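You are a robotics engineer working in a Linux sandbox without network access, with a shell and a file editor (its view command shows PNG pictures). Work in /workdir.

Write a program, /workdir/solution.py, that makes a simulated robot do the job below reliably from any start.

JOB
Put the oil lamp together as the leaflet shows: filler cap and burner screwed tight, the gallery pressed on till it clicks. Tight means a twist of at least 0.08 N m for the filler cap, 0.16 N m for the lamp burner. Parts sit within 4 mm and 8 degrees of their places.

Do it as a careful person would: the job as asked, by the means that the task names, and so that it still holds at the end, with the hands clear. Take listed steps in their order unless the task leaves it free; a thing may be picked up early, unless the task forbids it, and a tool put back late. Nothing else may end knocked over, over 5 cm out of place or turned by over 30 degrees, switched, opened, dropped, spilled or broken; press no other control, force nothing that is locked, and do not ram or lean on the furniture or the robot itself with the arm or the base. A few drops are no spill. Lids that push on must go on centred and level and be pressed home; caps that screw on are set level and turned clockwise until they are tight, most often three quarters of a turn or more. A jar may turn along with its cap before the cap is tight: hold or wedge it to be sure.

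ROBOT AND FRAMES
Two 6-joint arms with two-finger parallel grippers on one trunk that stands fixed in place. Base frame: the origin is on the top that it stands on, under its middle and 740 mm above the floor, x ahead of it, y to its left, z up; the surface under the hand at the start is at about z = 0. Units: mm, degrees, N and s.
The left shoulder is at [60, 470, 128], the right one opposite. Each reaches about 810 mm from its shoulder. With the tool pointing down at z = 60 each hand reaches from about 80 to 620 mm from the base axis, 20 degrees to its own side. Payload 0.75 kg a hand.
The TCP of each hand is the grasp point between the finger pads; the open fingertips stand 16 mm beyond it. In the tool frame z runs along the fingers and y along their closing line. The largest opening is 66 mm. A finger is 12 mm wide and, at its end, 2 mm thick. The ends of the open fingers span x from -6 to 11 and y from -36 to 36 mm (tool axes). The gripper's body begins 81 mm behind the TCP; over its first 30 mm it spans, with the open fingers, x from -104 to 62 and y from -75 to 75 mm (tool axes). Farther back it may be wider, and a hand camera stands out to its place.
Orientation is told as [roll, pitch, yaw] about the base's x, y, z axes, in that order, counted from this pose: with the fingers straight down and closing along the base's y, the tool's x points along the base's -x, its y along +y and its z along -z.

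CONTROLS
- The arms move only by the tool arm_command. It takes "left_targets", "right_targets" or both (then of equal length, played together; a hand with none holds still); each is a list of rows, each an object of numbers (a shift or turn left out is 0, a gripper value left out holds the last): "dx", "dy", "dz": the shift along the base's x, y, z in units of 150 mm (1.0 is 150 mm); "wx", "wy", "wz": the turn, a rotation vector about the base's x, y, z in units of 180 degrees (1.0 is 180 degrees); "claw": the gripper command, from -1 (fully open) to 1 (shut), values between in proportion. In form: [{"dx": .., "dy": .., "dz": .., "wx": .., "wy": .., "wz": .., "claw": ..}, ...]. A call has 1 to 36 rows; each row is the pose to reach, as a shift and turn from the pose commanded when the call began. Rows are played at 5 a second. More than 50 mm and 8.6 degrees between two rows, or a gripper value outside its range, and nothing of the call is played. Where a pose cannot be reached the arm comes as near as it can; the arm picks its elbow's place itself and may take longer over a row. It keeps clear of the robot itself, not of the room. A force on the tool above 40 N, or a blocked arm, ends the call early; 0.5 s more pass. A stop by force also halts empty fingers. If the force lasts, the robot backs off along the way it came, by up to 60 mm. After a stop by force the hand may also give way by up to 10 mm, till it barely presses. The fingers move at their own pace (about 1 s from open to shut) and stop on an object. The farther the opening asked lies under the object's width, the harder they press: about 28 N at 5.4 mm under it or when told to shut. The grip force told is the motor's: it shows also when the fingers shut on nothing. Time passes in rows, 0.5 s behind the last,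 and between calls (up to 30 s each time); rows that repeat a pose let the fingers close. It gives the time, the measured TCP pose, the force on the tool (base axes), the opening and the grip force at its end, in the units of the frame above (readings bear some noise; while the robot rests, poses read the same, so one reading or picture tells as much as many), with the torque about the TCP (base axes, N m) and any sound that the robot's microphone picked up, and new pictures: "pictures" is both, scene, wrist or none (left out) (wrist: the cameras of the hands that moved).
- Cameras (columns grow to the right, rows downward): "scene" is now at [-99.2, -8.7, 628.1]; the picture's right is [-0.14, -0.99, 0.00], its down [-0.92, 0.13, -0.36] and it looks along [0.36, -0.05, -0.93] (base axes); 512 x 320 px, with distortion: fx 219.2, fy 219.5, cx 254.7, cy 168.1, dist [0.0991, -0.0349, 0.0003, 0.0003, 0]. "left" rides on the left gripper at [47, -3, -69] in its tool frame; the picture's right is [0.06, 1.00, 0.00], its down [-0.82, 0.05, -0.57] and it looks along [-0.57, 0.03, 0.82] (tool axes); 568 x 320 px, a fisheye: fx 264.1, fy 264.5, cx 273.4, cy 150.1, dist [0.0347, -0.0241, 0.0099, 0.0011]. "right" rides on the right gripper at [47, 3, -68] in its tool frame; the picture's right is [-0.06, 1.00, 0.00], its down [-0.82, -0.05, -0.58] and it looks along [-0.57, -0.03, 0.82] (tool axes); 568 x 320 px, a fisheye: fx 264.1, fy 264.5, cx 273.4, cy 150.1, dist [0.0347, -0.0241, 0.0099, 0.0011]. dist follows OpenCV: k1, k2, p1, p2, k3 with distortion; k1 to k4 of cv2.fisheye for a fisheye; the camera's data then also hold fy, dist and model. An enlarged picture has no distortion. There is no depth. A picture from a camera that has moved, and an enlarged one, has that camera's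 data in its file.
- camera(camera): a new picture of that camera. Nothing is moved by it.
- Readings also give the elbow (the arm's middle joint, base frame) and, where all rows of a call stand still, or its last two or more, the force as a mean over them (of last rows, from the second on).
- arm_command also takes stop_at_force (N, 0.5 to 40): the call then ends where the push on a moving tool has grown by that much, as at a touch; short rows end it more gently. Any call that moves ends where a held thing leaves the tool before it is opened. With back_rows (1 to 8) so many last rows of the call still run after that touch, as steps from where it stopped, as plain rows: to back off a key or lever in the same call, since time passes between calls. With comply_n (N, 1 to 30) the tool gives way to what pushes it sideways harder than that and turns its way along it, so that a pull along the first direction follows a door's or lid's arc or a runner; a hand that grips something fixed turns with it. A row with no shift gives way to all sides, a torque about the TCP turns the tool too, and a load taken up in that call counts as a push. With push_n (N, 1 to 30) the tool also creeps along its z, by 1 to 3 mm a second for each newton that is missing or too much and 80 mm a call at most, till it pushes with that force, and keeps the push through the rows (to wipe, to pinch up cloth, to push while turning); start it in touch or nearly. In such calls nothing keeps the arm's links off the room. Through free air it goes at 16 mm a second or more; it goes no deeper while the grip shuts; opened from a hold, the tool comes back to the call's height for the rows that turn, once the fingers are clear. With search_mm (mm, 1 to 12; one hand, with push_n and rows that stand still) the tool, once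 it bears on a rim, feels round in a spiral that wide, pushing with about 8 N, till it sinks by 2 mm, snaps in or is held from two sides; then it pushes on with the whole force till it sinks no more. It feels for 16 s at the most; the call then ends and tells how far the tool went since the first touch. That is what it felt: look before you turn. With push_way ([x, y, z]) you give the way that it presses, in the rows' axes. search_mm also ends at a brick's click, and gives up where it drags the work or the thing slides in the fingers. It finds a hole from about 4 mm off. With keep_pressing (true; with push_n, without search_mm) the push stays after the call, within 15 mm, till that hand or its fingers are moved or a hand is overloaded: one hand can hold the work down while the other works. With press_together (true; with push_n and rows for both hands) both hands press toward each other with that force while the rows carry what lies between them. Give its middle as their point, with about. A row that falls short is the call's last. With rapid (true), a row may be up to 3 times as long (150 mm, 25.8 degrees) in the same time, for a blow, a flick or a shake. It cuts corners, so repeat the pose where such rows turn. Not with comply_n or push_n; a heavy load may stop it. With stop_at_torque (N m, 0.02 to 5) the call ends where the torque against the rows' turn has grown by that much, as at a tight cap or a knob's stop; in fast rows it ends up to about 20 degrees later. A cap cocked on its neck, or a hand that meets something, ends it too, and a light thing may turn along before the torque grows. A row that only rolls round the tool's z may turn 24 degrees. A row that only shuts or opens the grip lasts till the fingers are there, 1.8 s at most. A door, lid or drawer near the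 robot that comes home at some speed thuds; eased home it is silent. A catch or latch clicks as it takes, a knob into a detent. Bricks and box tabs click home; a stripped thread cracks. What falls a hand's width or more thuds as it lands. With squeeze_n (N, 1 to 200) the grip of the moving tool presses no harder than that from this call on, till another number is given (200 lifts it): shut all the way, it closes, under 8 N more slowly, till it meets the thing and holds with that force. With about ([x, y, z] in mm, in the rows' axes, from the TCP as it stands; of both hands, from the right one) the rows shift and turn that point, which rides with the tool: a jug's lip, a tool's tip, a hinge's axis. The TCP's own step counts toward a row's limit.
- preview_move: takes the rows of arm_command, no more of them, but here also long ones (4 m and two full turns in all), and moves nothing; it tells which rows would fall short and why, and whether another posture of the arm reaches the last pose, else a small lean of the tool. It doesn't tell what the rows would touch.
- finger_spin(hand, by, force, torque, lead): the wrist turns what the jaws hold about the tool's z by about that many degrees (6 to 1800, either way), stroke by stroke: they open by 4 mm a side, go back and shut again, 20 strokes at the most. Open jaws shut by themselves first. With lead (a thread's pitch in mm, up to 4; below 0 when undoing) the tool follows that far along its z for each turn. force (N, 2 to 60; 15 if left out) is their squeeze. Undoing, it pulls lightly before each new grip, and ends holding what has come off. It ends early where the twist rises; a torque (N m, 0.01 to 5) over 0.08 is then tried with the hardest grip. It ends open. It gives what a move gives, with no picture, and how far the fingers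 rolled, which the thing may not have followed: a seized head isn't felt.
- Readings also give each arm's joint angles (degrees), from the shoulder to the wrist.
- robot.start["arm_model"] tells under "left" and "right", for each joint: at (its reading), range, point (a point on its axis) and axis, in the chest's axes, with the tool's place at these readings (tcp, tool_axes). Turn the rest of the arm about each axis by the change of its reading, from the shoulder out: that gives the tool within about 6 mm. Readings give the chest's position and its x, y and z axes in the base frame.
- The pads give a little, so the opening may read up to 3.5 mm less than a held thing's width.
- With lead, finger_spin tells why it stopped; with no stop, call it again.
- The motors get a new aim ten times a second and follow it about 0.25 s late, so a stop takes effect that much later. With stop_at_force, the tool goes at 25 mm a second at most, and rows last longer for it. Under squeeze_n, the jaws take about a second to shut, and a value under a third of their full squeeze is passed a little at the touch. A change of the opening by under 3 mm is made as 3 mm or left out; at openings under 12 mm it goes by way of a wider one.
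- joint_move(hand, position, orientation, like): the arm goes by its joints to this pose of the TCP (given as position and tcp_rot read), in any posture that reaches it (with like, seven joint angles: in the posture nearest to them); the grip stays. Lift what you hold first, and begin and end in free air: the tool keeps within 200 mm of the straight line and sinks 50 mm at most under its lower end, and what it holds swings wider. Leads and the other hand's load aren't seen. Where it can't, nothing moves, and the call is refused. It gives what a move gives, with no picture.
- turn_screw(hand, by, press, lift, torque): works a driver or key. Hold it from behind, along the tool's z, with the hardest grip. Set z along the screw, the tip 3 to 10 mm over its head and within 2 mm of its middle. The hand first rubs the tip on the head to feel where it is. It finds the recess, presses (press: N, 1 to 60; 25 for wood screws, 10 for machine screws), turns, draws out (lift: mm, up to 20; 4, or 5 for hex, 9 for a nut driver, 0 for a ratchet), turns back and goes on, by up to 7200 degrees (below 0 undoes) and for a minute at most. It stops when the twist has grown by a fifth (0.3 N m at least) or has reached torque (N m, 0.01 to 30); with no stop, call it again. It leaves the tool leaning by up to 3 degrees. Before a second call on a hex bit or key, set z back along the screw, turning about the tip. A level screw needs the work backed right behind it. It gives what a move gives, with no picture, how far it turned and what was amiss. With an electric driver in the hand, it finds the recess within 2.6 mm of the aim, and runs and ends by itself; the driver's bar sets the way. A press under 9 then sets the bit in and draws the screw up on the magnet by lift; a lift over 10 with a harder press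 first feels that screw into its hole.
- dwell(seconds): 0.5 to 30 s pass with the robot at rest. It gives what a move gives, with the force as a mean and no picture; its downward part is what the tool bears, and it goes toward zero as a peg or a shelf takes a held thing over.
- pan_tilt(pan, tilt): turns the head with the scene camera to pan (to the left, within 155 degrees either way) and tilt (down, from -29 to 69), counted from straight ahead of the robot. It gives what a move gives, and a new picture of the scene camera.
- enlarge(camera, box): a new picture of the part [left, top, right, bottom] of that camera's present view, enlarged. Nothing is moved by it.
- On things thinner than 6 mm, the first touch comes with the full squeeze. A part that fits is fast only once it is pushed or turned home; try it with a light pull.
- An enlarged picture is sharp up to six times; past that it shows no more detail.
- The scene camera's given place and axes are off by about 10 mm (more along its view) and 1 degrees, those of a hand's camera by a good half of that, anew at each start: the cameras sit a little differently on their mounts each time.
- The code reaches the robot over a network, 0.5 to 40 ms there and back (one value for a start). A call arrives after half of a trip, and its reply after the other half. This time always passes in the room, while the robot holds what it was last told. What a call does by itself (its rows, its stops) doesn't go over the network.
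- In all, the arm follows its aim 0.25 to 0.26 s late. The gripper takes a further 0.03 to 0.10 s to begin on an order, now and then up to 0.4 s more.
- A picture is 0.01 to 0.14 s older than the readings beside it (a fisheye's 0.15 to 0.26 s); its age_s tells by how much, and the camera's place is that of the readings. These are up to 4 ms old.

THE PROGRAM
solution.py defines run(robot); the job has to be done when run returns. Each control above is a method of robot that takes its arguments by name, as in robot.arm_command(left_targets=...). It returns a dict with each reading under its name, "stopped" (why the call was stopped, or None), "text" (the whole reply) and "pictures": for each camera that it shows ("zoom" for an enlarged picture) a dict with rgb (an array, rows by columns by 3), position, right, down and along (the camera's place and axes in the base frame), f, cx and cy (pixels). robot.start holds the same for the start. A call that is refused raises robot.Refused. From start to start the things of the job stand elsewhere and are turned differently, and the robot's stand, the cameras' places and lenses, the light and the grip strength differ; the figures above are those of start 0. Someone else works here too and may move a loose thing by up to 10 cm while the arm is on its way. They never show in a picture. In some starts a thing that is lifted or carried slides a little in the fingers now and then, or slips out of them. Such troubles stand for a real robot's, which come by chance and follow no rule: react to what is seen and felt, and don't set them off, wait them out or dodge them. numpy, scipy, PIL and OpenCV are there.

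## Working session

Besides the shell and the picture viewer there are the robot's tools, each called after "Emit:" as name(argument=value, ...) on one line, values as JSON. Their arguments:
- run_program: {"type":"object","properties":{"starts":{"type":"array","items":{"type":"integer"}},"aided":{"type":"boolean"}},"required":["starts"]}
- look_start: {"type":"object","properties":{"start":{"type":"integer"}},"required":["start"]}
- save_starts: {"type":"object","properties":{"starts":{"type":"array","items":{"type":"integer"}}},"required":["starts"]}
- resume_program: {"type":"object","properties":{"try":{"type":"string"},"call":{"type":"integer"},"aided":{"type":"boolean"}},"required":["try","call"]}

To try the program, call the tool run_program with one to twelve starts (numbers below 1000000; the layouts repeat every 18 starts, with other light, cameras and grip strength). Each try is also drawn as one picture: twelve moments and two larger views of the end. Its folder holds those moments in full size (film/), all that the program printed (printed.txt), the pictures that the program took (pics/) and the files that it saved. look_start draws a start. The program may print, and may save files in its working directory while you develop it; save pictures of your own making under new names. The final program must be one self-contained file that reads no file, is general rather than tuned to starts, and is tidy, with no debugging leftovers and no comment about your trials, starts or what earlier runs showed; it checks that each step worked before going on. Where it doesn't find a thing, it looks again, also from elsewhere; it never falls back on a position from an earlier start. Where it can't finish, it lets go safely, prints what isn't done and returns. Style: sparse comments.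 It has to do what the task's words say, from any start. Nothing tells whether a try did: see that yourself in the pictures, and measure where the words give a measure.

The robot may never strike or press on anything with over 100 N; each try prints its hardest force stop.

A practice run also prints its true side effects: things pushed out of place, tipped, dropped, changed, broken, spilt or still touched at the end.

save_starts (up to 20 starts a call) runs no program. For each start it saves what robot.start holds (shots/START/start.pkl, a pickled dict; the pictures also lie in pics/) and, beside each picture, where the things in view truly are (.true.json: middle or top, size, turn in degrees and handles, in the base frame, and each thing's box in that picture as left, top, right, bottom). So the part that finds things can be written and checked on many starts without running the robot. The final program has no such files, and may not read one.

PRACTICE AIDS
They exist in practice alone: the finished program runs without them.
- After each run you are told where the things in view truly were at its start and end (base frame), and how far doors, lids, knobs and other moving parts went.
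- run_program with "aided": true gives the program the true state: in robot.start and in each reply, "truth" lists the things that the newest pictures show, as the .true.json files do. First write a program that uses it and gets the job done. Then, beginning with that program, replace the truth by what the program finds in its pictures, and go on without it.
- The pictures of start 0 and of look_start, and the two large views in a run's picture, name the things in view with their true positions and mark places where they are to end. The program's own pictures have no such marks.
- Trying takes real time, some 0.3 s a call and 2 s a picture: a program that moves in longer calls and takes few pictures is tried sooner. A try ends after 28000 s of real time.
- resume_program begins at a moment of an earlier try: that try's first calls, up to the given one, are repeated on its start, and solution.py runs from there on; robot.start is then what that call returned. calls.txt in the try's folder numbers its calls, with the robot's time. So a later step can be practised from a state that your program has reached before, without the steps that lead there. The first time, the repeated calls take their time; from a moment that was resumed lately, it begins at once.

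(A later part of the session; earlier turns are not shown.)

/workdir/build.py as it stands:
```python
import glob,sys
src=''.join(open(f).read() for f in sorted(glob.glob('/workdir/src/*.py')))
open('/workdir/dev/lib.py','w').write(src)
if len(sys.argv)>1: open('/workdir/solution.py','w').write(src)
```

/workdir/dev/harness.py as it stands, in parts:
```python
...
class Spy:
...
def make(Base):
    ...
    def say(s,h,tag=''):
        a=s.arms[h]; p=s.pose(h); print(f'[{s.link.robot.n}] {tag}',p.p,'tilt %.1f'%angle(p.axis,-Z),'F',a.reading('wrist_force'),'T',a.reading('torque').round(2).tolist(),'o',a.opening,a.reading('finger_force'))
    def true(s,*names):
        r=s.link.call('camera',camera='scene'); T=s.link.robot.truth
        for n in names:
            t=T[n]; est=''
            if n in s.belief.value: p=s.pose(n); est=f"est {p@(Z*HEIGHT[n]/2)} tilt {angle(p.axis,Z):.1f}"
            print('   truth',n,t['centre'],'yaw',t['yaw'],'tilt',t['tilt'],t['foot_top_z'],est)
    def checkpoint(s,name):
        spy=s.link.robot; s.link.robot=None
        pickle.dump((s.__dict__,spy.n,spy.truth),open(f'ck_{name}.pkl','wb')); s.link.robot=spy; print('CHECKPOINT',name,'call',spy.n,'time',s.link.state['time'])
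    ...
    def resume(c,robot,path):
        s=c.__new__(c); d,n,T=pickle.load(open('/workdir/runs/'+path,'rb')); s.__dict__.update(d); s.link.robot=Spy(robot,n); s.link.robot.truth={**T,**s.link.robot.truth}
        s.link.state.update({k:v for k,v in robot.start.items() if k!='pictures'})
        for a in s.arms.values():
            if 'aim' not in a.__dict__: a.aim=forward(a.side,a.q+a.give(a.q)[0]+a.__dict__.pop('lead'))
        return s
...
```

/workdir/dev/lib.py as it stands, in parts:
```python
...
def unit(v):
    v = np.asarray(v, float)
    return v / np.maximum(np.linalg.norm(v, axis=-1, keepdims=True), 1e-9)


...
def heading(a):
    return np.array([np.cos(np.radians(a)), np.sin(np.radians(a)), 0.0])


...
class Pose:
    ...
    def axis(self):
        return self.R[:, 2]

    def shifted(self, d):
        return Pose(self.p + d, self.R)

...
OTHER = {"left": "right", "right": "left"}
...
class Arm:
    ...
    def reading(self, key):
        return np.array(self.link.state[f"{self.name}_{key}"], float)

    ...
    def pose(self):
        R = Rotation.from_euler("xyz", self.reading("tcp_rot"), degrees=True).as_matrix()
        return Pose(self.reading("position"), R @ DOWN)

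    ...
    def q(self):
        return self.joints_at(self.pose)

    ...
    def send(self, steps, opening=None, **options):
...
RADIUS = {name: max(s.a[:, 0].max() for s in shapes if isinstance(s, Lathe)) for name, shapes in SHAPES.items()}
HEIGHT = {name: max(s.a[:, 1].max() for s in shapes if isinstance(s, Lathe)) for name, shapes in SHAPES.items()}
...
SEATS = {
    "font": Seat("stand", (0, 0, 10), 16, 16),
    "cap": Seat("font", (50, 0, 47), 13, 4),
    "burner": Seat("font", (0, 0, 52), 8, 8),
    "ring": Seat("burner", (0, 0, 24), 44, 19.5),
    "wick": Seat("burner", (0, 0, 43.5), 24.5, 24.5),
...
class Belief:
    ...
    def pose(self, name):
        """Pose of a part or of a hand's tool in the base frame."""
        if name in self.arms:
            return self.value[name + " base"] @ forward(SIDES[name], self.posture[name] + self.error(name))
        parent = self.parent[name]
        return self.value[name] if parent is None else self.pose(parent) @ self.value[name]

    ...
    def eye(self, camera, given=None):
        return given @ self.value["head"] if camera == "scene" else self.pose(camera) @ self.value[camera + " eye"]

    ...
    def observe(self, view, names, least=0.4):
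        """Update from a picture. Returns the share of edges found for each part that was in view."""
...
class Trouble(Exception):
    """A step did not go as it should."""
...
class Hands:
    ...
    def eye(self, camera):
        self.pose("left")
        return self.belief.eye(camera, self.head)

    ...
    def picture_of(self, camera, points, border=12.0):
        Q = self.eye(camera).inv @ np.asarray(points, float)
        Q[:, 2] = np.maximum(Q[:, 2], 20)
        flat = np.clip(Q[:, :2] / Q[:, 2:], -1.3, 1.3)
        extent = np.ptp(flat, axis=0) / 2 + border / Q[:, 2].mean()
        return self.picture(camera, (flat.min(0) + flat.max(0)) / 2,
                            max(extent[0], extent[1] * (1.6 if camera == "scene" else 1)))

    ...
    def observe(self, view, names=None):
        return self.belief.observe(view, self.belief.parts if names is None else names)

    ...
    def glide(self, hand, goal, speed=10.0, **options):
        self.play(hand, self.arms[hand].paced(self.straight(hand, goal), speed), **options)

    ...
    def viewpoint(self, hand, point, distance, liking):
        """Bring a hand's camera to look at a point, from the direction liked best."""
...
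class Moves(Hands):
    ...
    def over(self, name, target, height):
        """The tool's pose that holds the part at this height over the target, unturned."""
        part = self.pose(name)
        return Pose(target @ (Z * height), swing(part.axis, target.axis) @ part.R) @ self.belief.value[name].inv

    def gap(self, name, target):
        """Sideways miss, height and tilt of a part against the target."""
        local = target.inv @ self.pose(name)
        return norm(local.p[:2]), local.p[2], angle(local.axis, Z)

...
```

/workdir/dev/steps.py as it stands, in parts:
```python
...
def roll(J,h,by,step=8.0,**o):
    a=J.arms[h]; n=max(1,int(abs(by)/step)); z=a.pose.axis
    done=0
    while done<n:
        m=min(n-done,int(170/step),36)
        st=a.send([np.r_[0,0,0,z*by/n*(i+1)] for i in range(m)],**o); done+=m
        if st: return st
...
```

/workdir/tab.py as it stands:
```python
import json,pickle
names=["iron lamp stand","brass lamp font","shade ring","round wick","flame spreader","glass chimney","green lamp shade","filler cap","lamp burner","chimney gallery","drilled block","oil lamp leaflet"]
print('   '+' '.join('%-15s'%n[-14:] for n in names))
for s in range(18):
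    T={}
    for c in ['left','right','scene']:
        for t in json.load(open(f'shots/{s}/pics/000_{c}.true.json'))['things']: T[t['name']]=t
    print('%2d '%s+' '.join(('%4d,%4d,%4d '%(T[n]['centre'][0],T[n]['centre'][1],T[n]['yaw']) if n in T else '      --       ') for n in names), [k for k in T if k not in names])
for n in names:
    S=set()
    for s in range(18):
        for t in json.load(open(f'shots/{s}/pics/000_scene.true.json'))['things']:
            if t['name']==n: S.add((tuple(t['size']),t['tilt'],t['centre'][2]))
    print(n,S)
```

```bash
cd /workdir; cat src/70_moves.py dev/harness.py dev/steps.py dev/off.py dev/mont.py
```

```text
# ---------------------------------------------------------------- picking up and putting down

Plan = namedtuple("Plan", "hand grip target")
YAWS = np.arange(-180, 180, 15.0)
STAND_OFF, LIFT = 55.0, 30.0


def grip_pose(name, yaw, tilt):
    """The tool's pose in the frame of the part that it holds."""
    R, grip = tool_axes(yaw, tilt), GRIPS[name]
    return Pose(Z * grip.height - R @ (Z * grip.depth), R)


def backed(tool, distance):
    return tool.shifted(-distance * tool.axis)


def loose_opening(name):
    return min(FULL_OPEN, GRIPS[name].width + 16)


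class Moves(Hands):
    def seat(self, name):
        return self.pose(SEATS[name].on) @ Pose(SEATS[name].at)

    def merits(self, hand, name, tools, rise):
        """How well the hand can come and go along its fingers at these poses, and rise from them."""
        p, R = np.array([t.p for t in tools]), np.array([t.R for t in tools])
        stops = [p, p - R[..., 2] * STAND_OFF / 2, p - R[..., 2] * STAND_OFF, p + Z * rise]
        q = np.array([self.belief.joints(hand, at, R) for at in stops])
        room = slack(q).min(0)
        room[~(np.ptp(q, axis=0).max(1) < 70)] = -99
        clear = np.full(len(p), -99.0)
        if (room > 3).any():
            clear[room > 3] = np.min([self.room.clearance(hand, each[room > 3], loose_opening(name), skip=[name],
                                                          tips=False, alone=True) for each in q], 0)
        stretch = np.nan_to_num(q[..., 2].min(0))
        merit = room.clip(0, 20) / 20 + clear.clip(0, 20) / 10 + stretch.clip(0, 55) / 30
        return np.where(clear > 3, merit, -np.inf)

    def plans(self, name, targets, rise, tilts=None, hands=SIDES, liking=lambda target: 0):
        """Ways to take a part to one of the targets, the best first."""
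        part, found = self.pose(name), []
        lying = angle(part.axis, Z) > 30
        yaws = YAWS if name != "ring" else np.arange(-180, 180, 60.0)
        if lying:
            yaws = bearing(part.R.T @ Z) + np.array([0, 180])
        tilts = GRIPS[name].tilts if tilts is None else tilts
        for hand in hands:
            for rank, tilt in enumerate(tilts):
                grips = [grip_pose(name, yaw, tilt) for yaw in yaws]
                take = self.merits(hand, name, [part @ grip for grip in grips], LIFT)
                if take.max() == -np.inf:
                    continue
                ends = [target @ grip_pose(name, yaw, tilt) for target in targets for yaw in YAWS]
                put = self.merits(hand, name, ends, rise)
                for i in np.argsort(-take)[:8]:
                    for j in np.argsort(-put)[:12]:
                        if take[i] + put[j] > -np.inf:
                            target = ends[j] @ grips[i].inv
                            turn = np.abs(self.joints(hand, ends[j]) - self.joints(hand, part @ grips[i])).max()
                            merit = take[i] + put[j] + liking(target) - 0.25 * rank * (not lying) - turn / 300
                            found.append((merit, Plan(hand, grips[i], target)))
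        return [plan for _, plan in sorted(found, key=lambda f: -f[0])]

    def choose(self, name, plans, rise):
        """The first plan with a clear way for the load."""
        part = self.pose(name)
        for plan in plans[:40]:
            start, goal = (self.joints(plan.hand, (pose @ plan.grip).shifted(Z * up))
                           for pose, up in ((part, LIFT), (plan.target, rise)))
            load = [(name, plan.grip.inv)]
            if self.room.route(plan.hand, start, goal, GRIPS[name].width, load, alone=True) is not None:
                return plan
        return None

    def make_room(self, hand):
        other = OTHER[hand]
        if norm(self.pose(other).p - parking(other).p) > 40:
            self.park(other)

    def sight(self, hand, name):
        """Look at a part that the hand is about to take."""
        B = self.belief
        before = self.pose(name).p
        if B.parent[name] is None:
            B.doubt(name, [2, 2, 0, 0, 0, 0])
        view = self.picture_of(hand, self.pose(name) @ part_balls(name)[:, :3], 20)
        if self.observe(view).get(name, 0) < 0.5:
            raise Trouble(f"the {name} is not where it was")
        if name in MARKS and name not in B.marked:
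            print(B.find_mark(view, name))
        return norm(self.pose(name).p - before)

    def close_on(self, hand, name):
        B, arm = self.belief, self.arms[hand]
        arm.jaws(0.0, squeeze_n=200)
        if abs(arm.opening + 1.5 - GRIPS[name].width) > 3.5:
            raise Trouble(f"the fingers missed the {name}")
        held = self.pose(hand).inv @ self.pose(name)
        middle = held @ (Z * GRIPS[name].height)
        held = held.turned(swing(held.axis, held.axis * [1, 0, 1]), middle).shifted(-middle * Y)
        B.put(name, held, spread(held, middle, [0.8, 0.4, 0.8], [0.6, 0.8, 0.8]), hand)
        arm.load = GRIPS[name].mass

    def take(self, name, plan):
        hand, arm = plan.hand, self.arms[plan.hand]
        self.make_room(hand)
        self.travel(hand, backed(self.pose(name) @ plan.grip, STAND_OFF), FULL_OPEN)
        self.sight(hand, name)
        self.glide(hand, backed(self.pose(name) @ plan.grip, 22), opening=loose_opening(name), hold=3)
        self.sight(hand, name)
        self.glide(hand, self.pose(name) @ plan.grip, 5)
        self.close_on(hand, name)
        self.glide(hand, self.pose(hand).shifted(Z * LIFT), 8, hold=3)
        self.check_grip(hand, name)

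    def check_grip(self, hand, name):
        if self.arms[hand].opening < GRIPS[name].width - 8:
            raise Dropped(f"the {name} slipped out")

    def over(self, name, target, height):
        """The tool's pose that holds the part at this height over the target, unturned."""
        part = self.pose(name)
        return Pose(target @ (Z * height), swing(part.axis, target.axis) @ part.R) @ self.belief.value[name].inv

    def gap(self, name, target):
        """Sideways miss, height and tilt of a part against the target."""
        local = target.inv @ self.pose(name)
        return norm(local.p[:2]), local.p[2], angle(local.axis, Z)

    def let_go(self, hand, name, parent, sigma):
        B, arm = self.belief, self.arms[hand]
        pose = self.pose(name)
        arm.jaws(loose_opening(name))
        arm.load = 0.0
        B.put(name, pose if parent is None else self.pose(parent).inv @ pose, sigma, parent)
import sys,os,pickle,time,copy
import lib
from lib import *
np.set_printoptions(precision=1,suppress=True,linewidth=200)
class Spy:
    def __init__(s,robot,n=0):
        s.r=robot; s.start=robot.start; s.Refused=robot.Refused; s.n=n; s.truth={}; s.note(robot.start); s.f=open('calls.log','w'); s.last=robot.start
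    def note(s,r):
        for t in r.get('truth') or []: s.truth[t['name'].split()[-1]]=t
    def __getattr__(s,name):
        def call(**k):
            r=getattr(s.r,name)(**k); s.note(r)
            s.n+=1
            h=k.get('hand') or ('left' if 'left_targets' in k else 'right' if 'right_targets' in k else None)
            o={a:(len(b) if 'targets' in a else b) for a,b in k.items() if a!='box'}
            extra=[l for l in r['text'].split('\n') if not l.startswith(('left_','right_','left joints','right joints','chest','head pan','time:','pictures','truth')) and l.strip()] if 'time' in r else ''
            print(s.n,name,o,*([r['time'],r[h+'_position'],r[h+'_tcp_rot'],'F',r[h+'_wrist_force'],'T',r[h+'_torque'],'o',r[h+'_opening'],r[h+'_finger_force']] if h else []),extra,file=s.f,flush=True)
            s.extra=extra
            if extra and getattr(s,'loud',True): print('   >>',s.n,name,' | '.join(extra)[:400])
            return r
        return call
_play=Arm.play
def play(s,path,*a,**k):
    b,l=s.q,s.lead.copy(); r=_play(s,path,*a,**k)
    if not r and not k.get('touching'): pickle.dump((s.name,b,l,np.array(path),s.q,s.lead.copy(),s.load),open('moves.pkl','ab'))
    return r
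Arm.play=play
def overlay(B,v,names,shares):
    im=v.rgb.copy(); eye=B.eye(v.camera,v.given)
    for n in names:
        P,T=B.outline(v,n,7)
        for p in v.pixels((eye.inv@B.pose(n))@P): cv2.circle(im,tuple(np.round(p*8).astype(int)),7,(255,0,255) if shares.get(n,0)>=.4 else (255,0,0),-1,cv2.LINE_AA,3)
    cv2.putText(im,' '.join(f'{a[:3]}{b*100:.0f}' for a,b in shares.items()),(2,14),0,.45,(255,255,0))
    return im
def make(Base):
  class Dev(Base):
    nov=0; keep=True
    def observe(s,v,names=None,**k):
        B=s.belief; os.makedirs('ov',exist_ok=True); s.nov+=1
        if s.keep:
            o=copy.copy(v); del o.layers,o.tint
            pickle.dump((o,names,dict(B.value),dict(B.parent),dict(B.slot),B.P.copy(),dict(B.posture),B.mount,{a:b for a,b in s.link.state.items() if a!='pictures'}),open(f'ov/{s.nov:03d}.pkl','wb'))
        sh=super().observe(v,names,**k)
        cv2.imwrite(f'ov/{s.nov:03d}.jpg',overlay(B,v,B.parts if names is None else names,sh)[...,::-1])
        print(f'   ov{s.nov} {v.camera} f{v.f:.0f}',' '.join(f'{a[:3]}{b*100:.0f}' for a,b in sh.items()),file=s.link.robot.f,flush=True)
        return sh
    def from_truth(s,head=102):
        T=s.link.robot.truth
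        for n in SHAPES:
            if n in T and n!='burner': s.belief.put(n,Pose(np.r_[T[n]['centre'][:2],0]),[1,1,.01,.01,.01,.01])
        t=T['block']; s.room.furniture.append((Pose(t['centre'],about(2,t['yaw'])),np.array(t['size'])/2))
        t=T['leaflet']; s.room.furniture.append((Pose(t['centre'],about(2,t['yaw'])),np.array(t['size'])/2))
        t=T['burner']; R=about(2,head)@about(1,t['tilt']); s.belief.put('burner',Pose(np.array(t['centre'])-34*R[:,2],R),[3,3,1,1,1,5])
    def say(s,h,tag=''):
        a=s.arms[h]; p=s.pose(h); print(f'[{s.link.robot.n}] {tag}',p.p,'tilt %.1f'%angle(p.axis,-Z),'F',a.reading('wrist_force'),'T',a.reading('torque').round(2).tolist(),'o',a.opening,a.reading('finger_force'))
    def true(s,*names):
        r=s.link.call('camera',camera='scene'); T=s.link.robot.truth
        for n in names:
            t=T[n]; est=''
            if n in s.belief.value: p=s.pose(n); est=f"est {p@(Z*HEIGHT[n]/2)} tilt {angle(p.axis,Z):.1f}"
            print('   truth',n,t['centre'],'yaw',t['yaw'],'tilt',t['tilt'],t['foot_top_z'],est)
    def checkpoint(s,name):
        spy=s.link.robot; s.link.robot=None
        pickle.dump((s.__dict__,spy.n,spy.truth),open(f'ck_{name}.pkl','wb')); s.link.robot=spy; print('CHECKPOINT',name,'call',spy.n,'time',s.link.state['time'])
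    @classmethod
    def resume(c,robot,path):
        s=c.__new__(c); d,n,T=pickle.load(open('/workdir/runs/'+path,'rb')); s.__dict__.update(d); s.link.robot=Spy(robot,n); s.link.robot.truth={**T,**s.link.robot.truth}
        s.link.state.update({k:v for k,v in robot.start.items() if k!='pictures'})
        for a in s.arms.values():
            if 'aim' not in a.__dict__: a.aim=forward(a.side,a.q+a.give(a.q)[0]+a.__dict__.pop('lead'))
        return s
  return Dev
from harness import *
def put(J,name,plan,hs):
    h=plan.hand; S=SEATS[name]
    J.travel(h,(plan.target@J.belief.value[name].inv).shifted(Z*(S.clear+20)))
    J.check_grip(h,name)
    J.look(h,name,S.on); print('hover',np.array(J.gap(name,J.seat(name))))
    for z,look in hs:
        J.glide(h,J.over(name,J.seat(name),z),4,hold=3,touching=z<S.entry+2); a=np.array(J.gap(name,J.seat(name)))
        if look: J.look(h,name)
        J.say(h,f'to {z}: {a} {np.array(J.gap(name,J.seat(name)))}')
    J.true(name)
def get(J,name,tilts=None,targets=None):
    B=J.belief; t=time.time(); r=SEATS[name].clear+20
    ps=J.plans(name,targets or [J.seat(name)],r,tilts=tilts); print(len(ps)); plan=J.choose(name,ps,r); h=plan.hand; print(name,h,'tilt',angle(plan.grip.axis,-Z),time.time()-t)
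    J.take(name,plan); J.say(h,'lifted'); J.true(name)
    J.look(h,name); print('in hand',B.value[name].p,B.value[name].axis*57)
    return plan
def roll(J,h,by,step=8.0,**o):
    a=J.arms[h]; n=max(1,int(abs(by)/step)); z=a.pose.axis
    done=0
    while done<n:
        m=min(n-done,int(170/step),36)
        st=a.send([np.r_[0,0,0,z*by/n*(i+1)] for i in range(m)],**o); done+=m
        if st: return st
def tru(J,name):
    J.link.call('camera',camera='scene'); return J.link.robot.truth[name]
def servo(J,h,name,target,z,tol=.4,n=8):
    a=J.arms[h]
    for k in range(n):
        e=target@(Z*z)-J.pose(name).p
        if norm(e[:2])<tol and abs(e[2])<1.2: break
        a.send([np.r_[e*[1,1,.7]+r*heading(120*j),0,0,0] for j,r in enumerate((3,3,2.5,2,1.5,1,0))])
    return k
import sys; sys.path.insert(0,'/workdir/dev')
from harness import *
class L: pass
def load(run,i):
    o,names,value,parent,slot,P,posture,mount,state=pickle.load(open(f'/workdir/runs/{run}/ov/{i:03d}.pkl','rb'))
    link=L(); link.state=state
    B=Belief.__new__(Belief); B.arms={h:Arm(link,h) for h in SIDES}; B.value,B.parent,B.slot,B.P,B.posture,B.mount=value,parent,slot,P,posture,mount; B.rng=np.random.default_rng(0)
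    g=o.given; v=View(o.camera,dict(rgb=o.rgb,position=g.p,right=g.R[:,0],down=g.R[:,1],along=g.R[:,2],f=o.f,cx=o.centre[0],cy=o.centre[1]))
    return B,v,names
def tri(rays):
    A=sum(np.eye(3)-np.outer(d,d) for o,d in rays); b=sum((np.eye(3)-np.outer(d,d))@o for o,d in rays); p=np.linalg.solve(A,b)
    return p,[round(norm(np.cross(p-o,d)),2) for o,d in rays]
def ck(path,Base):
    c=make(Base); s=c.__new__(c); d,n,T=pickle.load(open('/workdir/runs/'+path,'rb')); s.__dict__.update(d); return s
import sys,cv2,numpy as np,glob
run=sys.argv[1]; w=int(sys.argv[2]); fs=[]
for a in sys.argv[3:]:
    if a[0].isdigit() and '.' not in a:
        lo,_,hi=a.partition('-'); fs+=[f'/workdir/runs/{run}/ov/{i:03d}.jpg' for i in range(int(lo),int(hi or lo)+1)]
    else: fs+=sorted(glob.glob(f'/workdir/runs/{run}/{a}'))
ims=[]
for f in fs:
    im=cv2.imread(f)
    if im is None: continue
    s=w/max(im.shape[:2]); im=cv2.resize(im,None,fx=s,fy=s,interpolation=cv2.INTER_AREA if s<1 else cv2.INTER_CUBIC); cv2.putText(im,f.split('/')[-1][:-4],(2,im.shape[0]-5),0,.5,(0,255,255)); ims.append(im)
n=max(1,min(len(ims),1750//w)); rows=[]
for j in range(0,len(ims),n):
    r=ims[j:j+n]; h=max(i.shape[0] for i in r); row=np.zeros((h,n*w,3),np.uint8)
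    for k,i in enumerate(r): row[:i.shape[0],k*w:k*w+i.shape[1]]=i
    rows.append(row)
cv2.imwrite('/workdir/pics/a.png',np.vstack(rows))
```

View /workdir/start0/pics/000_scene.png

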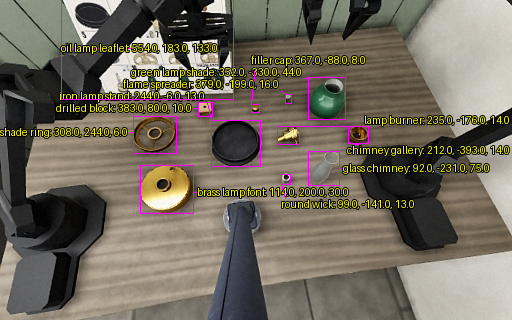

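```bash
cd /workdir; cat solution.py; python3 tab.py | head -80; ls pics runs; cat shots/0/pics/*scene*.true.json | head -60
```

```text
import sys; sys.path.insert(0,'/workdir/dev')
from steps import *
def run(robot):
    np.set_printoptions(precision=1,sign=' ')
    J=make(Moves).resume(robot,'018_start0/ck_hover.pkl'); B=J.belief
    h='right'; a=J.arms[h]; g0=J.pose(h); rng=np.random.default_rng(0)
    rad=unit((g0.p-a.shoulder)*[1,1,0]); tan=np.cross(Z,rad)
    for step,gain,rows in((2,.6,1),(2,.6,3),(3,.8,2)):
      print(step,gain,rows)
      for i in range(4):
        g=g0.shifted(np.r_[rng.normal(size=2)*8,0])
        J.glide(h,g.shifted(Z*32+tan*6),10,hold=0); J.glide(h,g.shifted(Z*20+tan*2),5)
        E=[]
        for k in range(18//step):
            e=(g.p-J.pose(h).p)*[1,1,0]; d=gain*e-step*Z
            a.send([np.r_[d*(j+1)/rows,0,0,0] for j in range(rows)]); p=J.pose(h).p-g.p; E.append([p@rad,p@tan,p[2]])
        E=np.array(E).T; print('  r',E[0],'t',E[1],'dz',np.diff(E[2]))
   ron lamp stand  rass lamp font  shade ring      round wick      flame spreader  glass chimney   een lamp shade  filler cap      lamp burner     himney gallery  drilled block   l lamp leaflet 
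 0  244,  -6, -98   114, 200, -25   308, 244,-100    99,-141, -26   379,-199, 174    92,-231, -21   352,-330, 121   367, -88,  21   235,-176, 160   212,-393, -97   383,  80, -90   554, 183, -94  []
 1  175,  60, -88   -26, 303,  95   196, 338, -83   354, -52, -55   202, -69,  84  -159, -80,  72   227,-208,  96    49,  68,-126    22,-105,-152    30,-291,-161   283, 180, -90   456, 340, -92  []
 2  166,  43, -88    68, 289,  86   238, 289, -92  -133,  53, -58    25, 124, -21   328,  20,-177   275,-266, 145   150, -97,  52   323, -67, 148    38,-137,-170   283, 180, -90   460, 273, -90  []
 3  234,  68, -10   185, 272, 152   384, 269, -98   462, -13, 112   380, 152,-176   531, -45,-143   485,-220, 176   279, -64, 146   296,-360, -66   350,-182,  56   433, 130, -90   593, 242, -90  []
 4  315,  -9,  -2   190, 286, -93   390, 345,-162   518, -97,-116   437,  70,  85   185, -99,   0   445,-316, 104   464, -74,  97   292,-366, -66    62,-187, 177   433, 130, -90   611, 270, -90  []
 5  316, -46, -89   209, 153, -19   406, 272, -10   441, -75, -97   421, 104,  43   218,-294,  44   490,-294,  20   463,  26,  37   140,-124, -91   566,-143,-123   483,  80, -90   641, 299, -89  []
 6  363,  50, -90   140, 133,-160   466, 326,-101   490,  31, 174   568,  39,  11   268,-129,-107   482,-237,-154   404, -92,  34   206, -40,  17   315,-284, 172   483, 180, -90   652, 328, -90  []
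 7  368,  53, -91   156, 111,  78   394, 367, 173   251,-141,  10   308, 174, -96   486, -80,  97   412,-274, -15   316, -79,  13   176,-105, -83   528,  22,  38   483, 180, -90   662, 320, -90  []
 8  282,  84,-104   229, 334, -58   413, 348, -94   274,-322,-137   300,-112, -65   422, -28,  95   514,-144,  80   446,  33,-125   392,-114,  56   169,-150, -39   433, 180, -90   599, 248, -89  []
 9  456,  51, -98   299, 259, -83   466, 321, -11   225,-222,-151   312, 113, 122   422,-143,   9   452,-273, 106   215,  70, 150   338, -82,  50   290,  10, 142   483, 180, -90   662, 320, -90  []
10  313,   0, -90   102, 207, 179   270, 253,  12   172,  66,  39   430, -63, 136   512, -79, 130   358,-221,  89   188,  -2,  23   131,-242,-101   139, -81,  13   433, 130, -90   583, 286, -88  []
11  374, -63, -89   301, 133, -86   460, 227, -81   462,-214,  17   188, -85,-172   579, -85,   8   402,-330,  62   233,  22,-135    73,-149, -72   233,-227, 165   483,  80, -90   656, 194, -93  []
12  339, -66, -87   252, 219,  79   428, 209, -83   170,-211,-173   127,   2, -82   388,-389, -26   603,-218, 160   349,-281,-102   508, -53,  73   211,-295, 140   483,  80, -90   659, 172, -91  []
13  363,  50, -90   150, 267,-130   365, 310,-102   261, -88, -75   496,  84,-161   433, -99, -22   190,-243, 121   328, 201,  93   582, -30,  38   406,-260, -47   483, 180, -90   662, 320, -90  []
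14  326,   1, -87   206, 294,-104   409, 306, -95   221,-114,  26   589, -72,  17   476, -33,-139   375,-239, -44   164,  66, 124   123,-142, -73   103,-238, 153   433, 130, -90   610, 263, -88  []
15  175,   4, -79   145, 247, -91   308, 262, -91   342,  54, 119   245,-170, -65   453,  28, -69   344,-288,  65   -22, -92,  74   143,-246,-142   409,-106, 102   333, 130, -90   501, 321, -91  []
16  176, -17,-167    55, 244, -60   246, 265,-103   302, -65, -76   368,-153,-103   450, -96, -28   261,-297, -54   -80,-142, -90    20,-118,-120   110,-273,  79   333,  80, -90   485, 253, -90  []
17  259, 116, -93   186, 299, 107   364, 352, -91    65, 143, 134   524,  71,-133   419, 109, -30   403,-163,  -1   142,-140,-166   230, -59,  65   181,-224,  50   383, 230, -90   545, 374, -89  []
iron lamp stand {((160.0, 160.0, 26.0), 0, 13.0)}
brass lamp font {((132.0, 132.0, 60.0), 0, 30.0)}
shade ring {((126.0, 126.0, 12.0), 0, 6.0)}
round wick {((22.0, 21.0, 26.0), 0, 13.0)}
flame spreader {((19.0, 19.0, 32.0), 0, 16.0)}
glass chimney {((50.0, 48.0, 150.0), 0, 75.0)}
green lamp shade {((117.0, 117.0, 88.0), 0, 44.0)}
filler cap {((25.0, 25.0, 15.0), 0, 8.0)}
lamp burner {((44.0, 58.0, 68.0), 0, 34.0), ((44.0, 58.0, 68.0), 109, 14.0)}
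chimney gallery {((52.0, 52.0, 28.0), 0, 14.0)}
drilled block {((40.0, 40.0, 20.0), 0, 10.0)}
oil lamp leaflet {((420.0, 193.0, 265.0), 0, 133.0)}
pics:
a.png
leaf.png
m1.png
parts.png

runs:
002_start1
003_start0
004_start0
005_start0
006_start0
006_start10
007_start0
007_start10
008_start0
009_start0
010_start0
011_start0
012_start0
013_start0
014_start0
015_start0
016_start0
017_start0
018_start0
019_start0
020_start0
{"time_s": 0.0, "things": [{"name": "iron lamp stand", "centre": [244.0, -6.0, 13.0], "size": [160.0, 160.0, 26.0], "yaw": -98.0, "tilt": 0, "foot_top_z": [0.0, 26.0], "box": [211, 120, 260, 166]}, {"name": "brass lamp font", "centre": [114.0, 200.0, 30.0], "size": [132.0, 132.0, 60.0], "yaw": -25.0, "tilt": 0, "foot_top_z": [0.0, 60.0], "box": [140, 165, 193, 213]}, {"name": "shade ring", "centre": [308.0, 244.0, 6.0], "size": [126.0, 126.0, 12.0], "yaw": -100.0, "tilt": 0, "foot_top_z": [0.0, 12.0], "box": [133, 116, 176, 153]}, {"name": "round wick", "centre": [99.0, -141.0, 13.0], "size": [22.0, 21.0, 26.0], "yaw": -26.0, "tilt": 0, "foot_top_z": [0.0, 26.0], "box": [281, 174, 290, 184]}, {"name": "flame spreader", "centre": [379.0, -199.0, 16.0], "size": [19.0, 19.0, 32.0], "yaw": 174.0, "tilt": 0, "foot_top_z": [0.0, 33.0], "box": [285, 94, 291, 103]}, {"name": "glass chimney", "centre": [92.0, -231.0, 75.0], "size": [50.0, 48.0, 150.0], "yaw": -21.0, "tilt": 0, "foot_top_z": [0.0, 150.0], "box": [308, 151, 339, 185]}, {"name": "green lamp shade", "centre": [352.0, -330.0, 44.0], "size": [117.0, 117.0, 88.0], "yaw": 121.0, "tilt": 0, "foot_top_z": [0.0, 88.0], "box": [308, 77, 345, 119]}, {"name": "filler cap", "centre": [367.0, -88.0, 8.0], "size": [25.0, 25.0, 15.0], "yaw": 21.0, "tilt": 0, "foot_top_z": [0.0, 15.0], "box": [251, 104, 259, 112]},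 {"name": "lamp burner", "centre": [235.0, -176.0, 14.0], "size": [44.0, 58.0, 68.0], "yaw": 160.0, "tilt": 109, "foot_top_z": [-28.0, 56.0], "box": [277, 126, 299, 144]}, {"name": "chimney gallery", "centre": [212.0, -393.0, 14.0], "size": [52.0, 52.0, 28.0], "yaw": -97.0, "tilt": 0, "foot_top_z": [0.0, 28.0], "box": [348, 126, 368, 143]}, {"name": "drilled block", "centre": [383.0, 80.0, 10.0], "size": [40.0, 40.0, 20.0], "yaw": -90.0, "tilt": 0, "foot_top_z": [0.0, 20.0], "box": [198, 102, 212, 116]}, {"name": "oil lamp leaflet", "centre": [554.0, 183.0, 133.0], "size": [420.0, 193.0, 265.0], "yaw": -94.0, "tilt": 0, "foot_top_z": [0.0, 265.0], "box": [61, -5, 233, 99]}]}
```

View /workdir/pics/leaf.png

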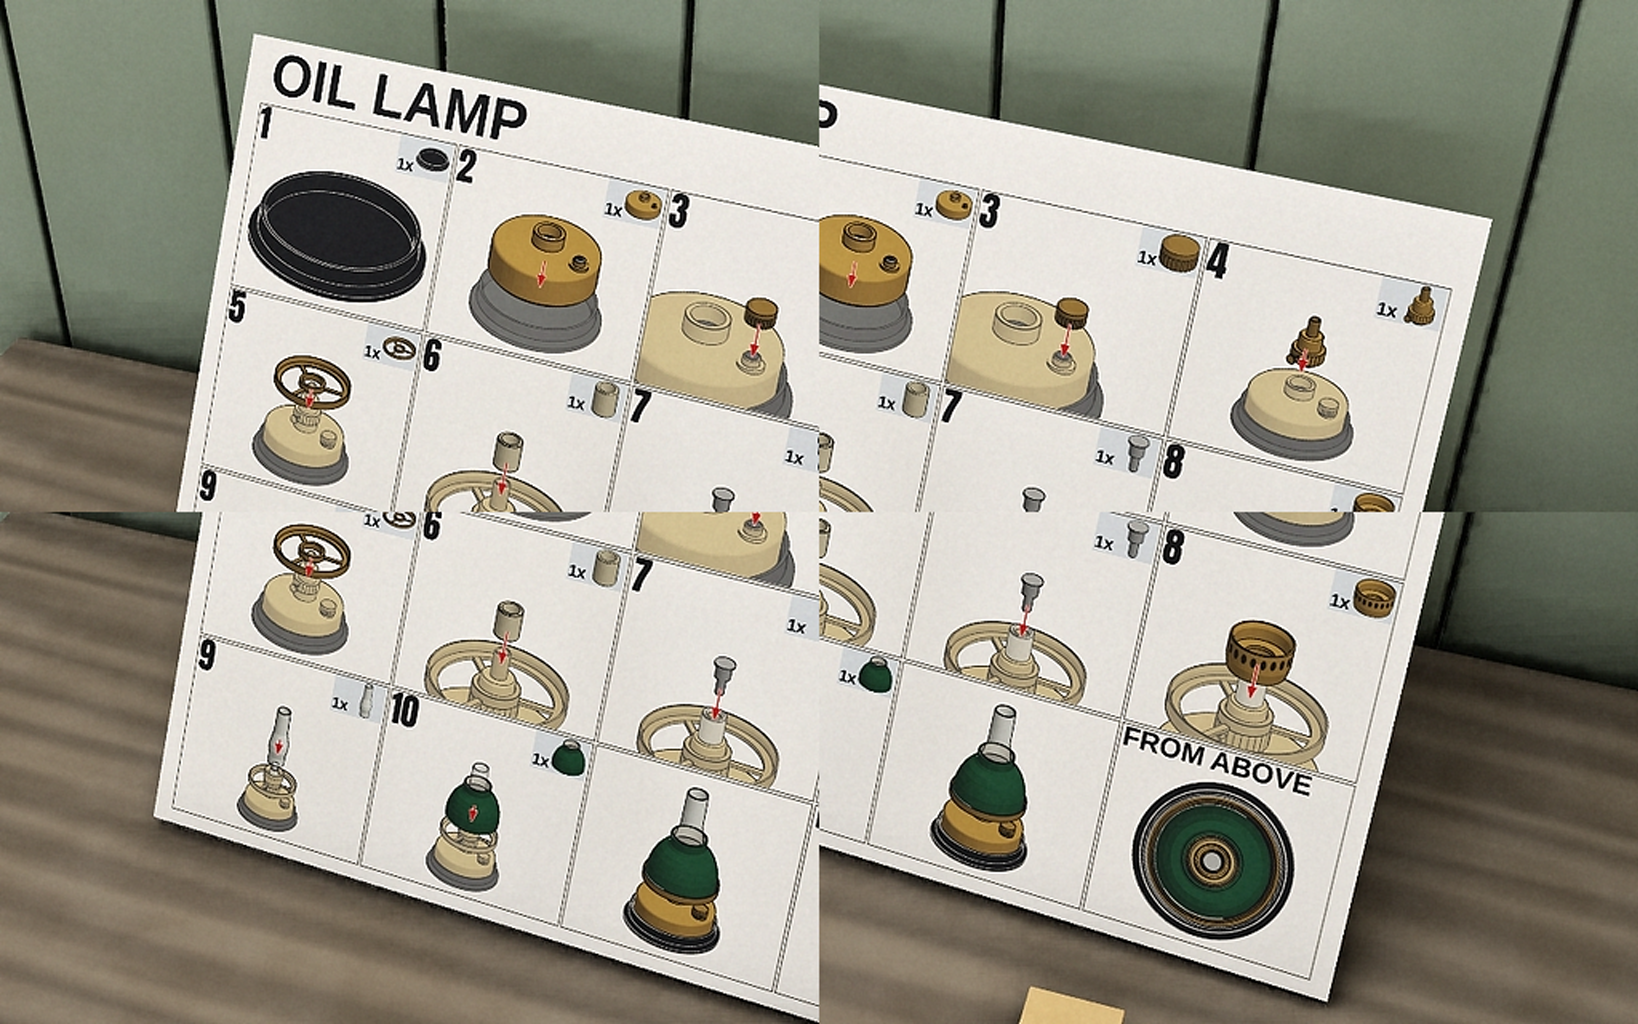

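View /workdir/pics/parts.png

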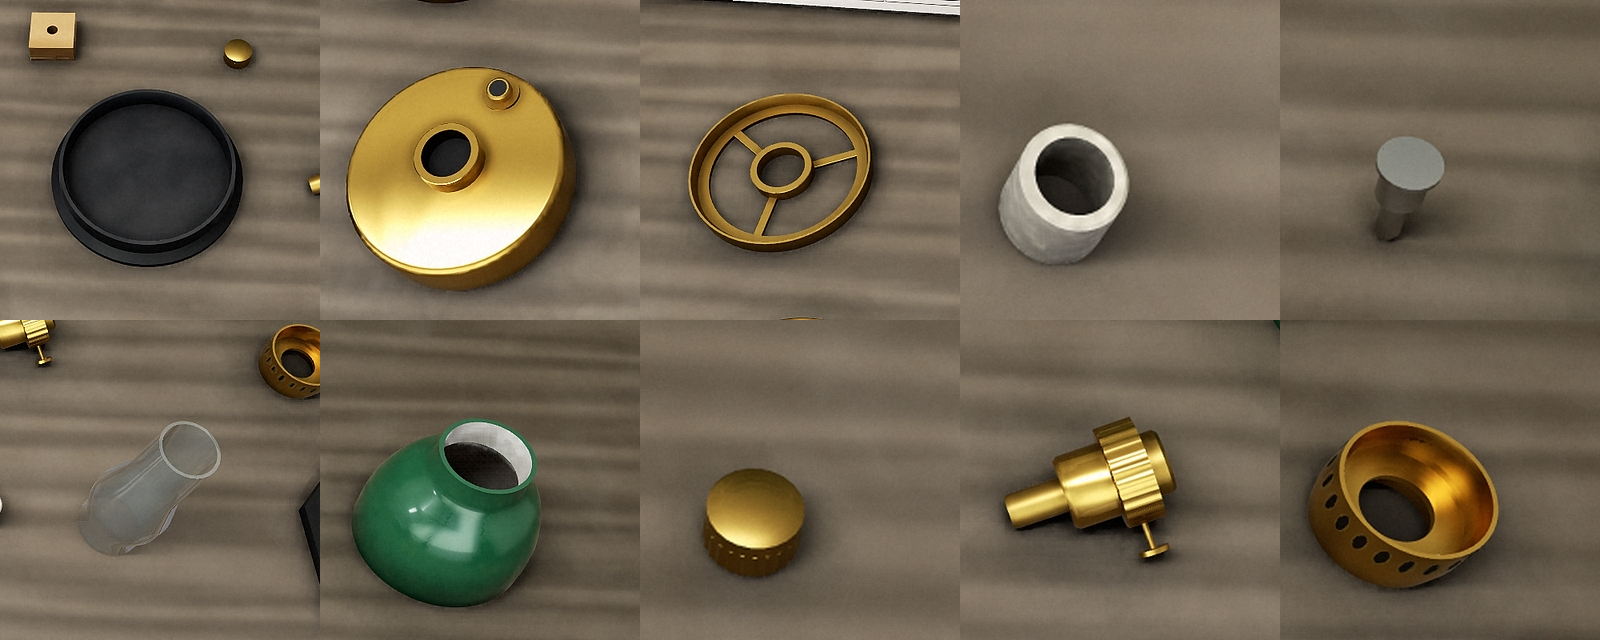

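```bash
cd /workdir
cat runs/010_start0/printed.txt | tail -30; cat runs/019_start0/printed.txt | tail -30; ls runs/019_start0
```

```text
CHECKPOINT cal call 31 time 56.9
624 left 0.47444820404052734
(np.float64(1.4334843685016727), np.float64(0.15792410276476782))
[39] lifted [112.2 201.2  91.5] tilt 0.6 F [-0.4 -0.6 -7.6] T [-0.27, 0.0, -0.03] o 37.5 27.6
   truth font [114.0, 202.0, 58.0] yaw -25.0 tilt 0 [28.0, 89.0] est [113.1 201.   58.8] tilt 0.5
[ 1.8 -0.1 62.5] [ -0.3   0.2 -57. ]
hover [ 1.3 37.6  0.4]
[45] to 22: [ 0.4 21.8  0.1] [ 0.2 21.5  0.2] [242.3  -5.7  93.9] tilt 0.6 F [-1.   0.3  0.8] T [0.11, 0.01, 0.0] o 37.5 27.4
[46] to 10: [1.4 9.8 0.2] [1.4 9.8 0.2] [243.3  -5.6  82.3] tilt 0.3 F [ 1.3 -2.8  0.9] T [0.18, 0.11, -0.04] o 37.5 27.7
[47] to -3: [0.7 0.  0.2] [0.7 0.  0.2] [242.1  -6.6  72.5] tilt 0.3 F [ 2.3 -2.6  8.9] T [0.48, 0.09, -0.02] o 37.5 27.4
   truth font [243.0, -7.0, 40.0] yaw 0.0 tilt 0 [10.0, 70.0] est [243.6  -6.8  40. ] tilt 0.2
(1.033760996094279, np.float64(0.5702465926196929), 0.4060999591007979) {'font'}
   truth font [243.0, -7.0, 40.0] yaw 0.0 tilt 0 [10.0, 70.0] est [242.9  -6.9  40.6] tilt 0.4
   truth stand [244.0, -6.0, 13.0] yaw -98.0 tilt 0 [0.0, 26.0] est [243.6  -6.   13. ] tilt 0.0
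CHECKPOINT font call 52 time 89.8
Traceback (most recent call last):
  File "solution.py", line 29, in run
    ps=J.plans(name,[J.seat(name)],36,tilts=(0,)); plan=J.choose(name,ps,36); print(len(ps),plan.hand); h=plan.hand
                                                                                            ^^^^^^^^^
AttributeError: 'NoneType' object has no attribute 'hand'
hover 26 [-0.22 -0.58 34.29] inhand [ 0.65  0.02 16.92] [  1.11   0.02 -56.99] font [243.01  -6.88  10.38] 0.4
low 26 [-0.74  0.84 11.52] inhand [ 0.65  0.02 16.92] [  1.11   0.02 -56.99] font [243.01  -6.88  10.38] 0.4
right 27 [-0.59  1.02 11.8 ] inhand [ 0.65  0.02 16.92] [  1.12  -0.02 -56.99] font [242.99  -6.84  10.37] 0.4
scene 28 [-0.61  1.01 11.76] inhand [ 0.65  0.03 16.93] [  1.12  -0.02 -56.99] font [243.02  -7.01  10.6 ] 0.4
True
survey 29 [ 0.07  0.73 11.01] inhand [ 0.73  0.05 16.79] [  0.97  -0.19 -56.99] font [242.96  -7.    10.51] 0.4
left 30 [ 0.3   0.67 10.82] inhand [ 0.74  0.05 16.78] [  0.92  -0.21 -56.99] font [242.98  -6.97  10.49] 0.4
CHECKPOINT watch call 71 time 122.0
moved 30 [ 2.46  0.37 10.18] inhand [ 0.74  0.05 16.78] [  0.92  -0.21 -56.99] font [242.98  -6.97  10.49] 0.4
left 31 [ 2.78  0.31 10.03] inhand [ 0.78  0.05 16.77] [  0.77  -0.2  -56.99] font [242.97  -6.99  10.48] 0.4
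right 32 [ 2.33  0.44 10.19] inhand [ 0.79  0.06 16.74] [  0.76  -0.27 -56.99] font [242.98  -6.98  10.48] 0.4
moved 32 [-1.41  1.23 18.09] inhand [ 0.79  0.06 16.74] [  0.76  -0.27 -56.99] font [242.98  -6.98  10.48] 0.4
left 33 [-0.97  1.19 17.94] inhand [ 0.82  0.06 16.72] [  0.66  -0.33 -57.  ] font [242.98  -6.98  10.47] 0.4
right 34 [-1.38  1.22 17.99] inhand [ 0.85  0.08 16.66] [  0.65  -0.35 -57.  ] font [242.98  -6.97  10.47] 0.3
moved 34 [-0.15 -1.54 10.61] inhand [ 0.85  0.08 16.66] [  0.65  -0.35 -57.  ] font [242.98  -6.97  10.47] 0.3
left 35 [ 0.3  -1.49 10.82] inhand [ 0.88  0.08 16.64] [  0.58  -0.36 -57.  ] font [242.97  -6.98  10.47] 0.3
right 36 [-0.17 -1.56 10.9 ] inhand [ 0.88  0.08 16.62] [  0.59  -0.37 -57.  ] font [242.98  -6.97  10.46] 0.3
moved 36 [ 1.6   0.85 16.68] inhand [ 0.88  0.08 16.62] [  0.59  -0.37 -57.  ] font [242.98  -6.97  10.46] 0.3
left 37 [ 2.12  0.79 16.43] inhand [ 0.89  0.08 16.6 ] [  0.55  -0.38 -57.  ] font [242.98  -6.97  10.46] 0.3
right 38 [ 1.73  0.83 16.53] inhand [ 0.9   0.08 16.59] [  0.55  -0.4  -57.  ] font [242.98  -6.96  10.46] 0.3
moved 38 [-0.43 -1.03 10.45] inhand [ 0.9   0.08 16.59] [  0.55  -0.4  -57.  ] font [242.98  -6.96  10.46] 0.3
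left 39 [-0.05 -0.99 10.53] inhand [ 0.91  0.08 16.58] [  0.53  -0.39 -57.  ] font [242.98  -6.96  10.46] 0.3
right 40 [-0.54 -1.03 10.57] inhand [ 0.91  0.09 16.56] [  0.53  -0.41 -57.  ] font [242.98  -6.95  10.45] 0.3
calls.log
calls.txt
ck_watch.pkl
film
film.png
moves.pkl
ov
pics
printed.txt
solution.py
```

```bash
cd /workdir; cat > src/75_fit.py <<'EOF'


# ---------------------------------------------------------------- fitting and screwing

class Fitting(Moves):
    def across(self, hand):
        """The level direction in which the arm's waist moves the tool."""
        return unit(np.cross(Z, self.pose(hand).p - self.arms[hand].shoulder))

    def creep(self, hand, miss, stalls=3, step=2.0):
        """Feed the tool along a line, steering it onto that line. miss gives the way still to go and the line."""
        arm, stalled = self.arms[hand], 0
        way, line = miss()
        while way @ line > 0.3 and stalled < stalls:
            ahead = way @ line
            side = (way - ahead * line).clip(-2, 2)
            if arm.send([np.r_[0.6 * side + step * line, 0, 0, 0]]):
                raise Trouble("the hand met something")
            way, line = miss()
            stalled = stalled + 1 if ahead - way @ line < 0.2 * step else 0
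        return way @ line

    def lower(self, hand, name, height, **options):
        """Lower a held part along its seat's axis. Returns the height over the seat at which it stopped."""
        def miss():
            seat = self.seat(name)
            return seat @ (Z * height) - self.pose(name).p, -seat.axis
        return height + self.creep(hand, miss, **options)

    def look_at_joint(self, camera, name):
        """Enlarge the place where a part meets its seat."""
        part, seat = self.pose(name), self.seat(name)
        radius = min(RADIUS[name], 30) if name == "ring" else RADIUS[name]
        rim = np.array([radius * heading(a) for a in range(0, 360, 30)])
        points = np.vstack([part @ rim, part @ (rim + Z * min(HEIGHT[name], 60)), seat @ (rim - Z * 5)])
        return self.observe(self.picture_of(camera, points, 14))

    def watch(self, hand, name):
        """Bring the free hand to see the joint from the side that the working hand's camera judges worst."""
        other, point = OTHER[hand], self.seat(name) @ (Z * (SEATS[name].entry + 8))
        ray = unit((point - self.eye(hand).p) * [1, 1, 0])
        return self.viewpoint(other, point, 140 + RADIUS[name], lambda s: s[:, 2] + np.abs(np.cross(s, ray)[:, 2]))

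    def twist(self, hand):
        return -float(self.arms[hand].reading("torque") @ self.arms[hand].pose.axis)
EOF
python3 build.py
cat > solution.py <<'EOF'
import sys; sys.path.insert(0,'/workdir/dev')
from steps import *
def run(robot):
    J=make(Fitting).resume(robot,'019_start0/ck_watch.pkl'); B=J.belief
    h='right'; a=J.arms[h]; n='cap'
    J.glide(h,J.over(n,J.seat(n),34).shifted(J.across(h)*6),10,hold=0); J.glide(h,J.over(n,J.seat(n),22).shifted(J.across(h)*2),5)
    J.lower(h,n,11); print(np.array(J.gap(n,J.seat(n))))
    J.look_at_joint(h,n); J.look_at_joint('left',n); print(np.array(J.gap(n,J.seat(n))))
    print(J.lower(h,n,0)); print(np.array(J.gap(n,J.seat(n)))); J.say(h)
    J.look_at_joint('left',n); print(np.array(J.gap(n,J.seat(n))),a.q); J.true('cap','font')
    J.checkpoint('capin')
    d=175-a.q[5]-8
    print('room',d)
    st=a.roll(min(d,170),8,stop_at_torque=.1); J.say(h,str(st)); print(a.q); J.true('cap','font')
    J.look_at_joint('left',n); print(np.array(J.gap(n,J.seat(n))))
EOF
```

```text
(no output)
```

Emit:
resume_program(try="019_start0", call=71, aided=true)

```text
start 0: the program ran to its end; ended at 143 s after 23 calls; force stops 0; side effects: lamp filler is still touched; picture: runs/021_start0/film.png
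truly, at the start (base frame, mm): iron lamp stand middle [244.0, -6.0, 13.0], turned -98.0 degrees; brass lamp font middle [114.0, 200.0, 30.0], turned -25.0 degrees; shade ring middle [308.0, 244.0, 6.0], turned -100.0 degrees; round wick middle [99.0, -141.0, 13.0], turned -26.0 degrees; flame spreader middle [379.0, -199.0, 16.0], turned 174.0 degrees; glass chimney middle [92.0, -231.0, 75.0], turned -21.0 degrees; green lamp shade middle [352.0, -330.0, 44.0], turned 121.0 degrees; filler cap middle [367.0, -88.0, 8.0], turned 21.0 degrees; lamp burner middle [235.0, -176.0, 14.0], turned 160.0 degrees; chimney gallery middle [212.0, -393.0, 14.0], turned -97.0 degrees; drilled block middle [383.0, 80.0, 10.0], turned -90.0 degrees; oil lamp leaflet middle [554.0, 183.0, 133.0], turned -94.0 degrees
truly, at the end (base frame, mm): iron lamp stand middle [244.0, -6.0, 13.0], turned -98.0 degrees; brass lamp font middle [244.0, -7.0, 40.0], turned 1.0 degrees; shade ring middle [308.0, 244.0, 6.0], turned -100.0 degrees; round wick middle [99.0, -141.0, 13.0], turned -26.0 degrees; flame spreader middle [379.0, -199.0, 16.0], turned 174.0 degrees; glass chimney middle [92.0, -231.0, 75.0], turned -21.0 degrees; green lamp shade middle [325.0, -389.0, 44.0], turned 121.0 degrees; filler cap middle [294.0, -6.0, 65.0], turned -137.0 degrees; lamp burner middle [235.0, -176.0, 14.0], turned 160.0 degrees; chimney gallery middle [212.0, -393.0, 14.0], turned -97.0 degrees; drilled block middle [383.0, 80.0, 10.0], turned -90.0 degrees; oil lamp leaflet middle [554.0, 183.0, 133.0], turned -94.0 degrees
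[0.2 8.9 0.3]
[0.9 8.9 0.3]
1.247057823219619
[0.7 1.2 0.9]
[89]  [292.8  -6.8  75.5] tilt 1.6 F [ 2.8  4.3 15.1] T [-0.23, 0.16, 0.01] o 23.7 28.0
[1.3 0.9 0.9] [  62.2   35.7   66.     0.4   79.3 -115.5]
   truth cap [295.0, -6.0, 66.0] yaw 34.0 tilt 0 [59.0, 74.0] est [294.4  -6.8  65.7] tilt 0.9
   truth font [245.0, -7.0, 40.0] yaw 1.0 tilt 0 [10.0, 70.0] est [243.1  -7.   40.5] tilt 0.1
CHECKPOINT capin call 91 time 137.3
room 282.5190018131546
[92] None [294.8  -7.2  74.1] tilt 1.6 F [ 3.3  4.9 13.1] T [-0.28, 0.0, 0.05] o 23.7 27.8
[61.9 35.8 66.   0.7 79.1 53.9]
   truth cap [294.0, -6.0, 65.0] yaw -137.0 tilt 0 [58.0, 73.0] est [294.2  -7.1  64.6] tilt 2.6
   truth font [244.0, -7.0, 40.0] yaw 1.0 tilt 0 [10.0, 70.0] est [243.1  -7.   40.5] tilt 0.1
[ 1.5 -0.6  2.4]
```

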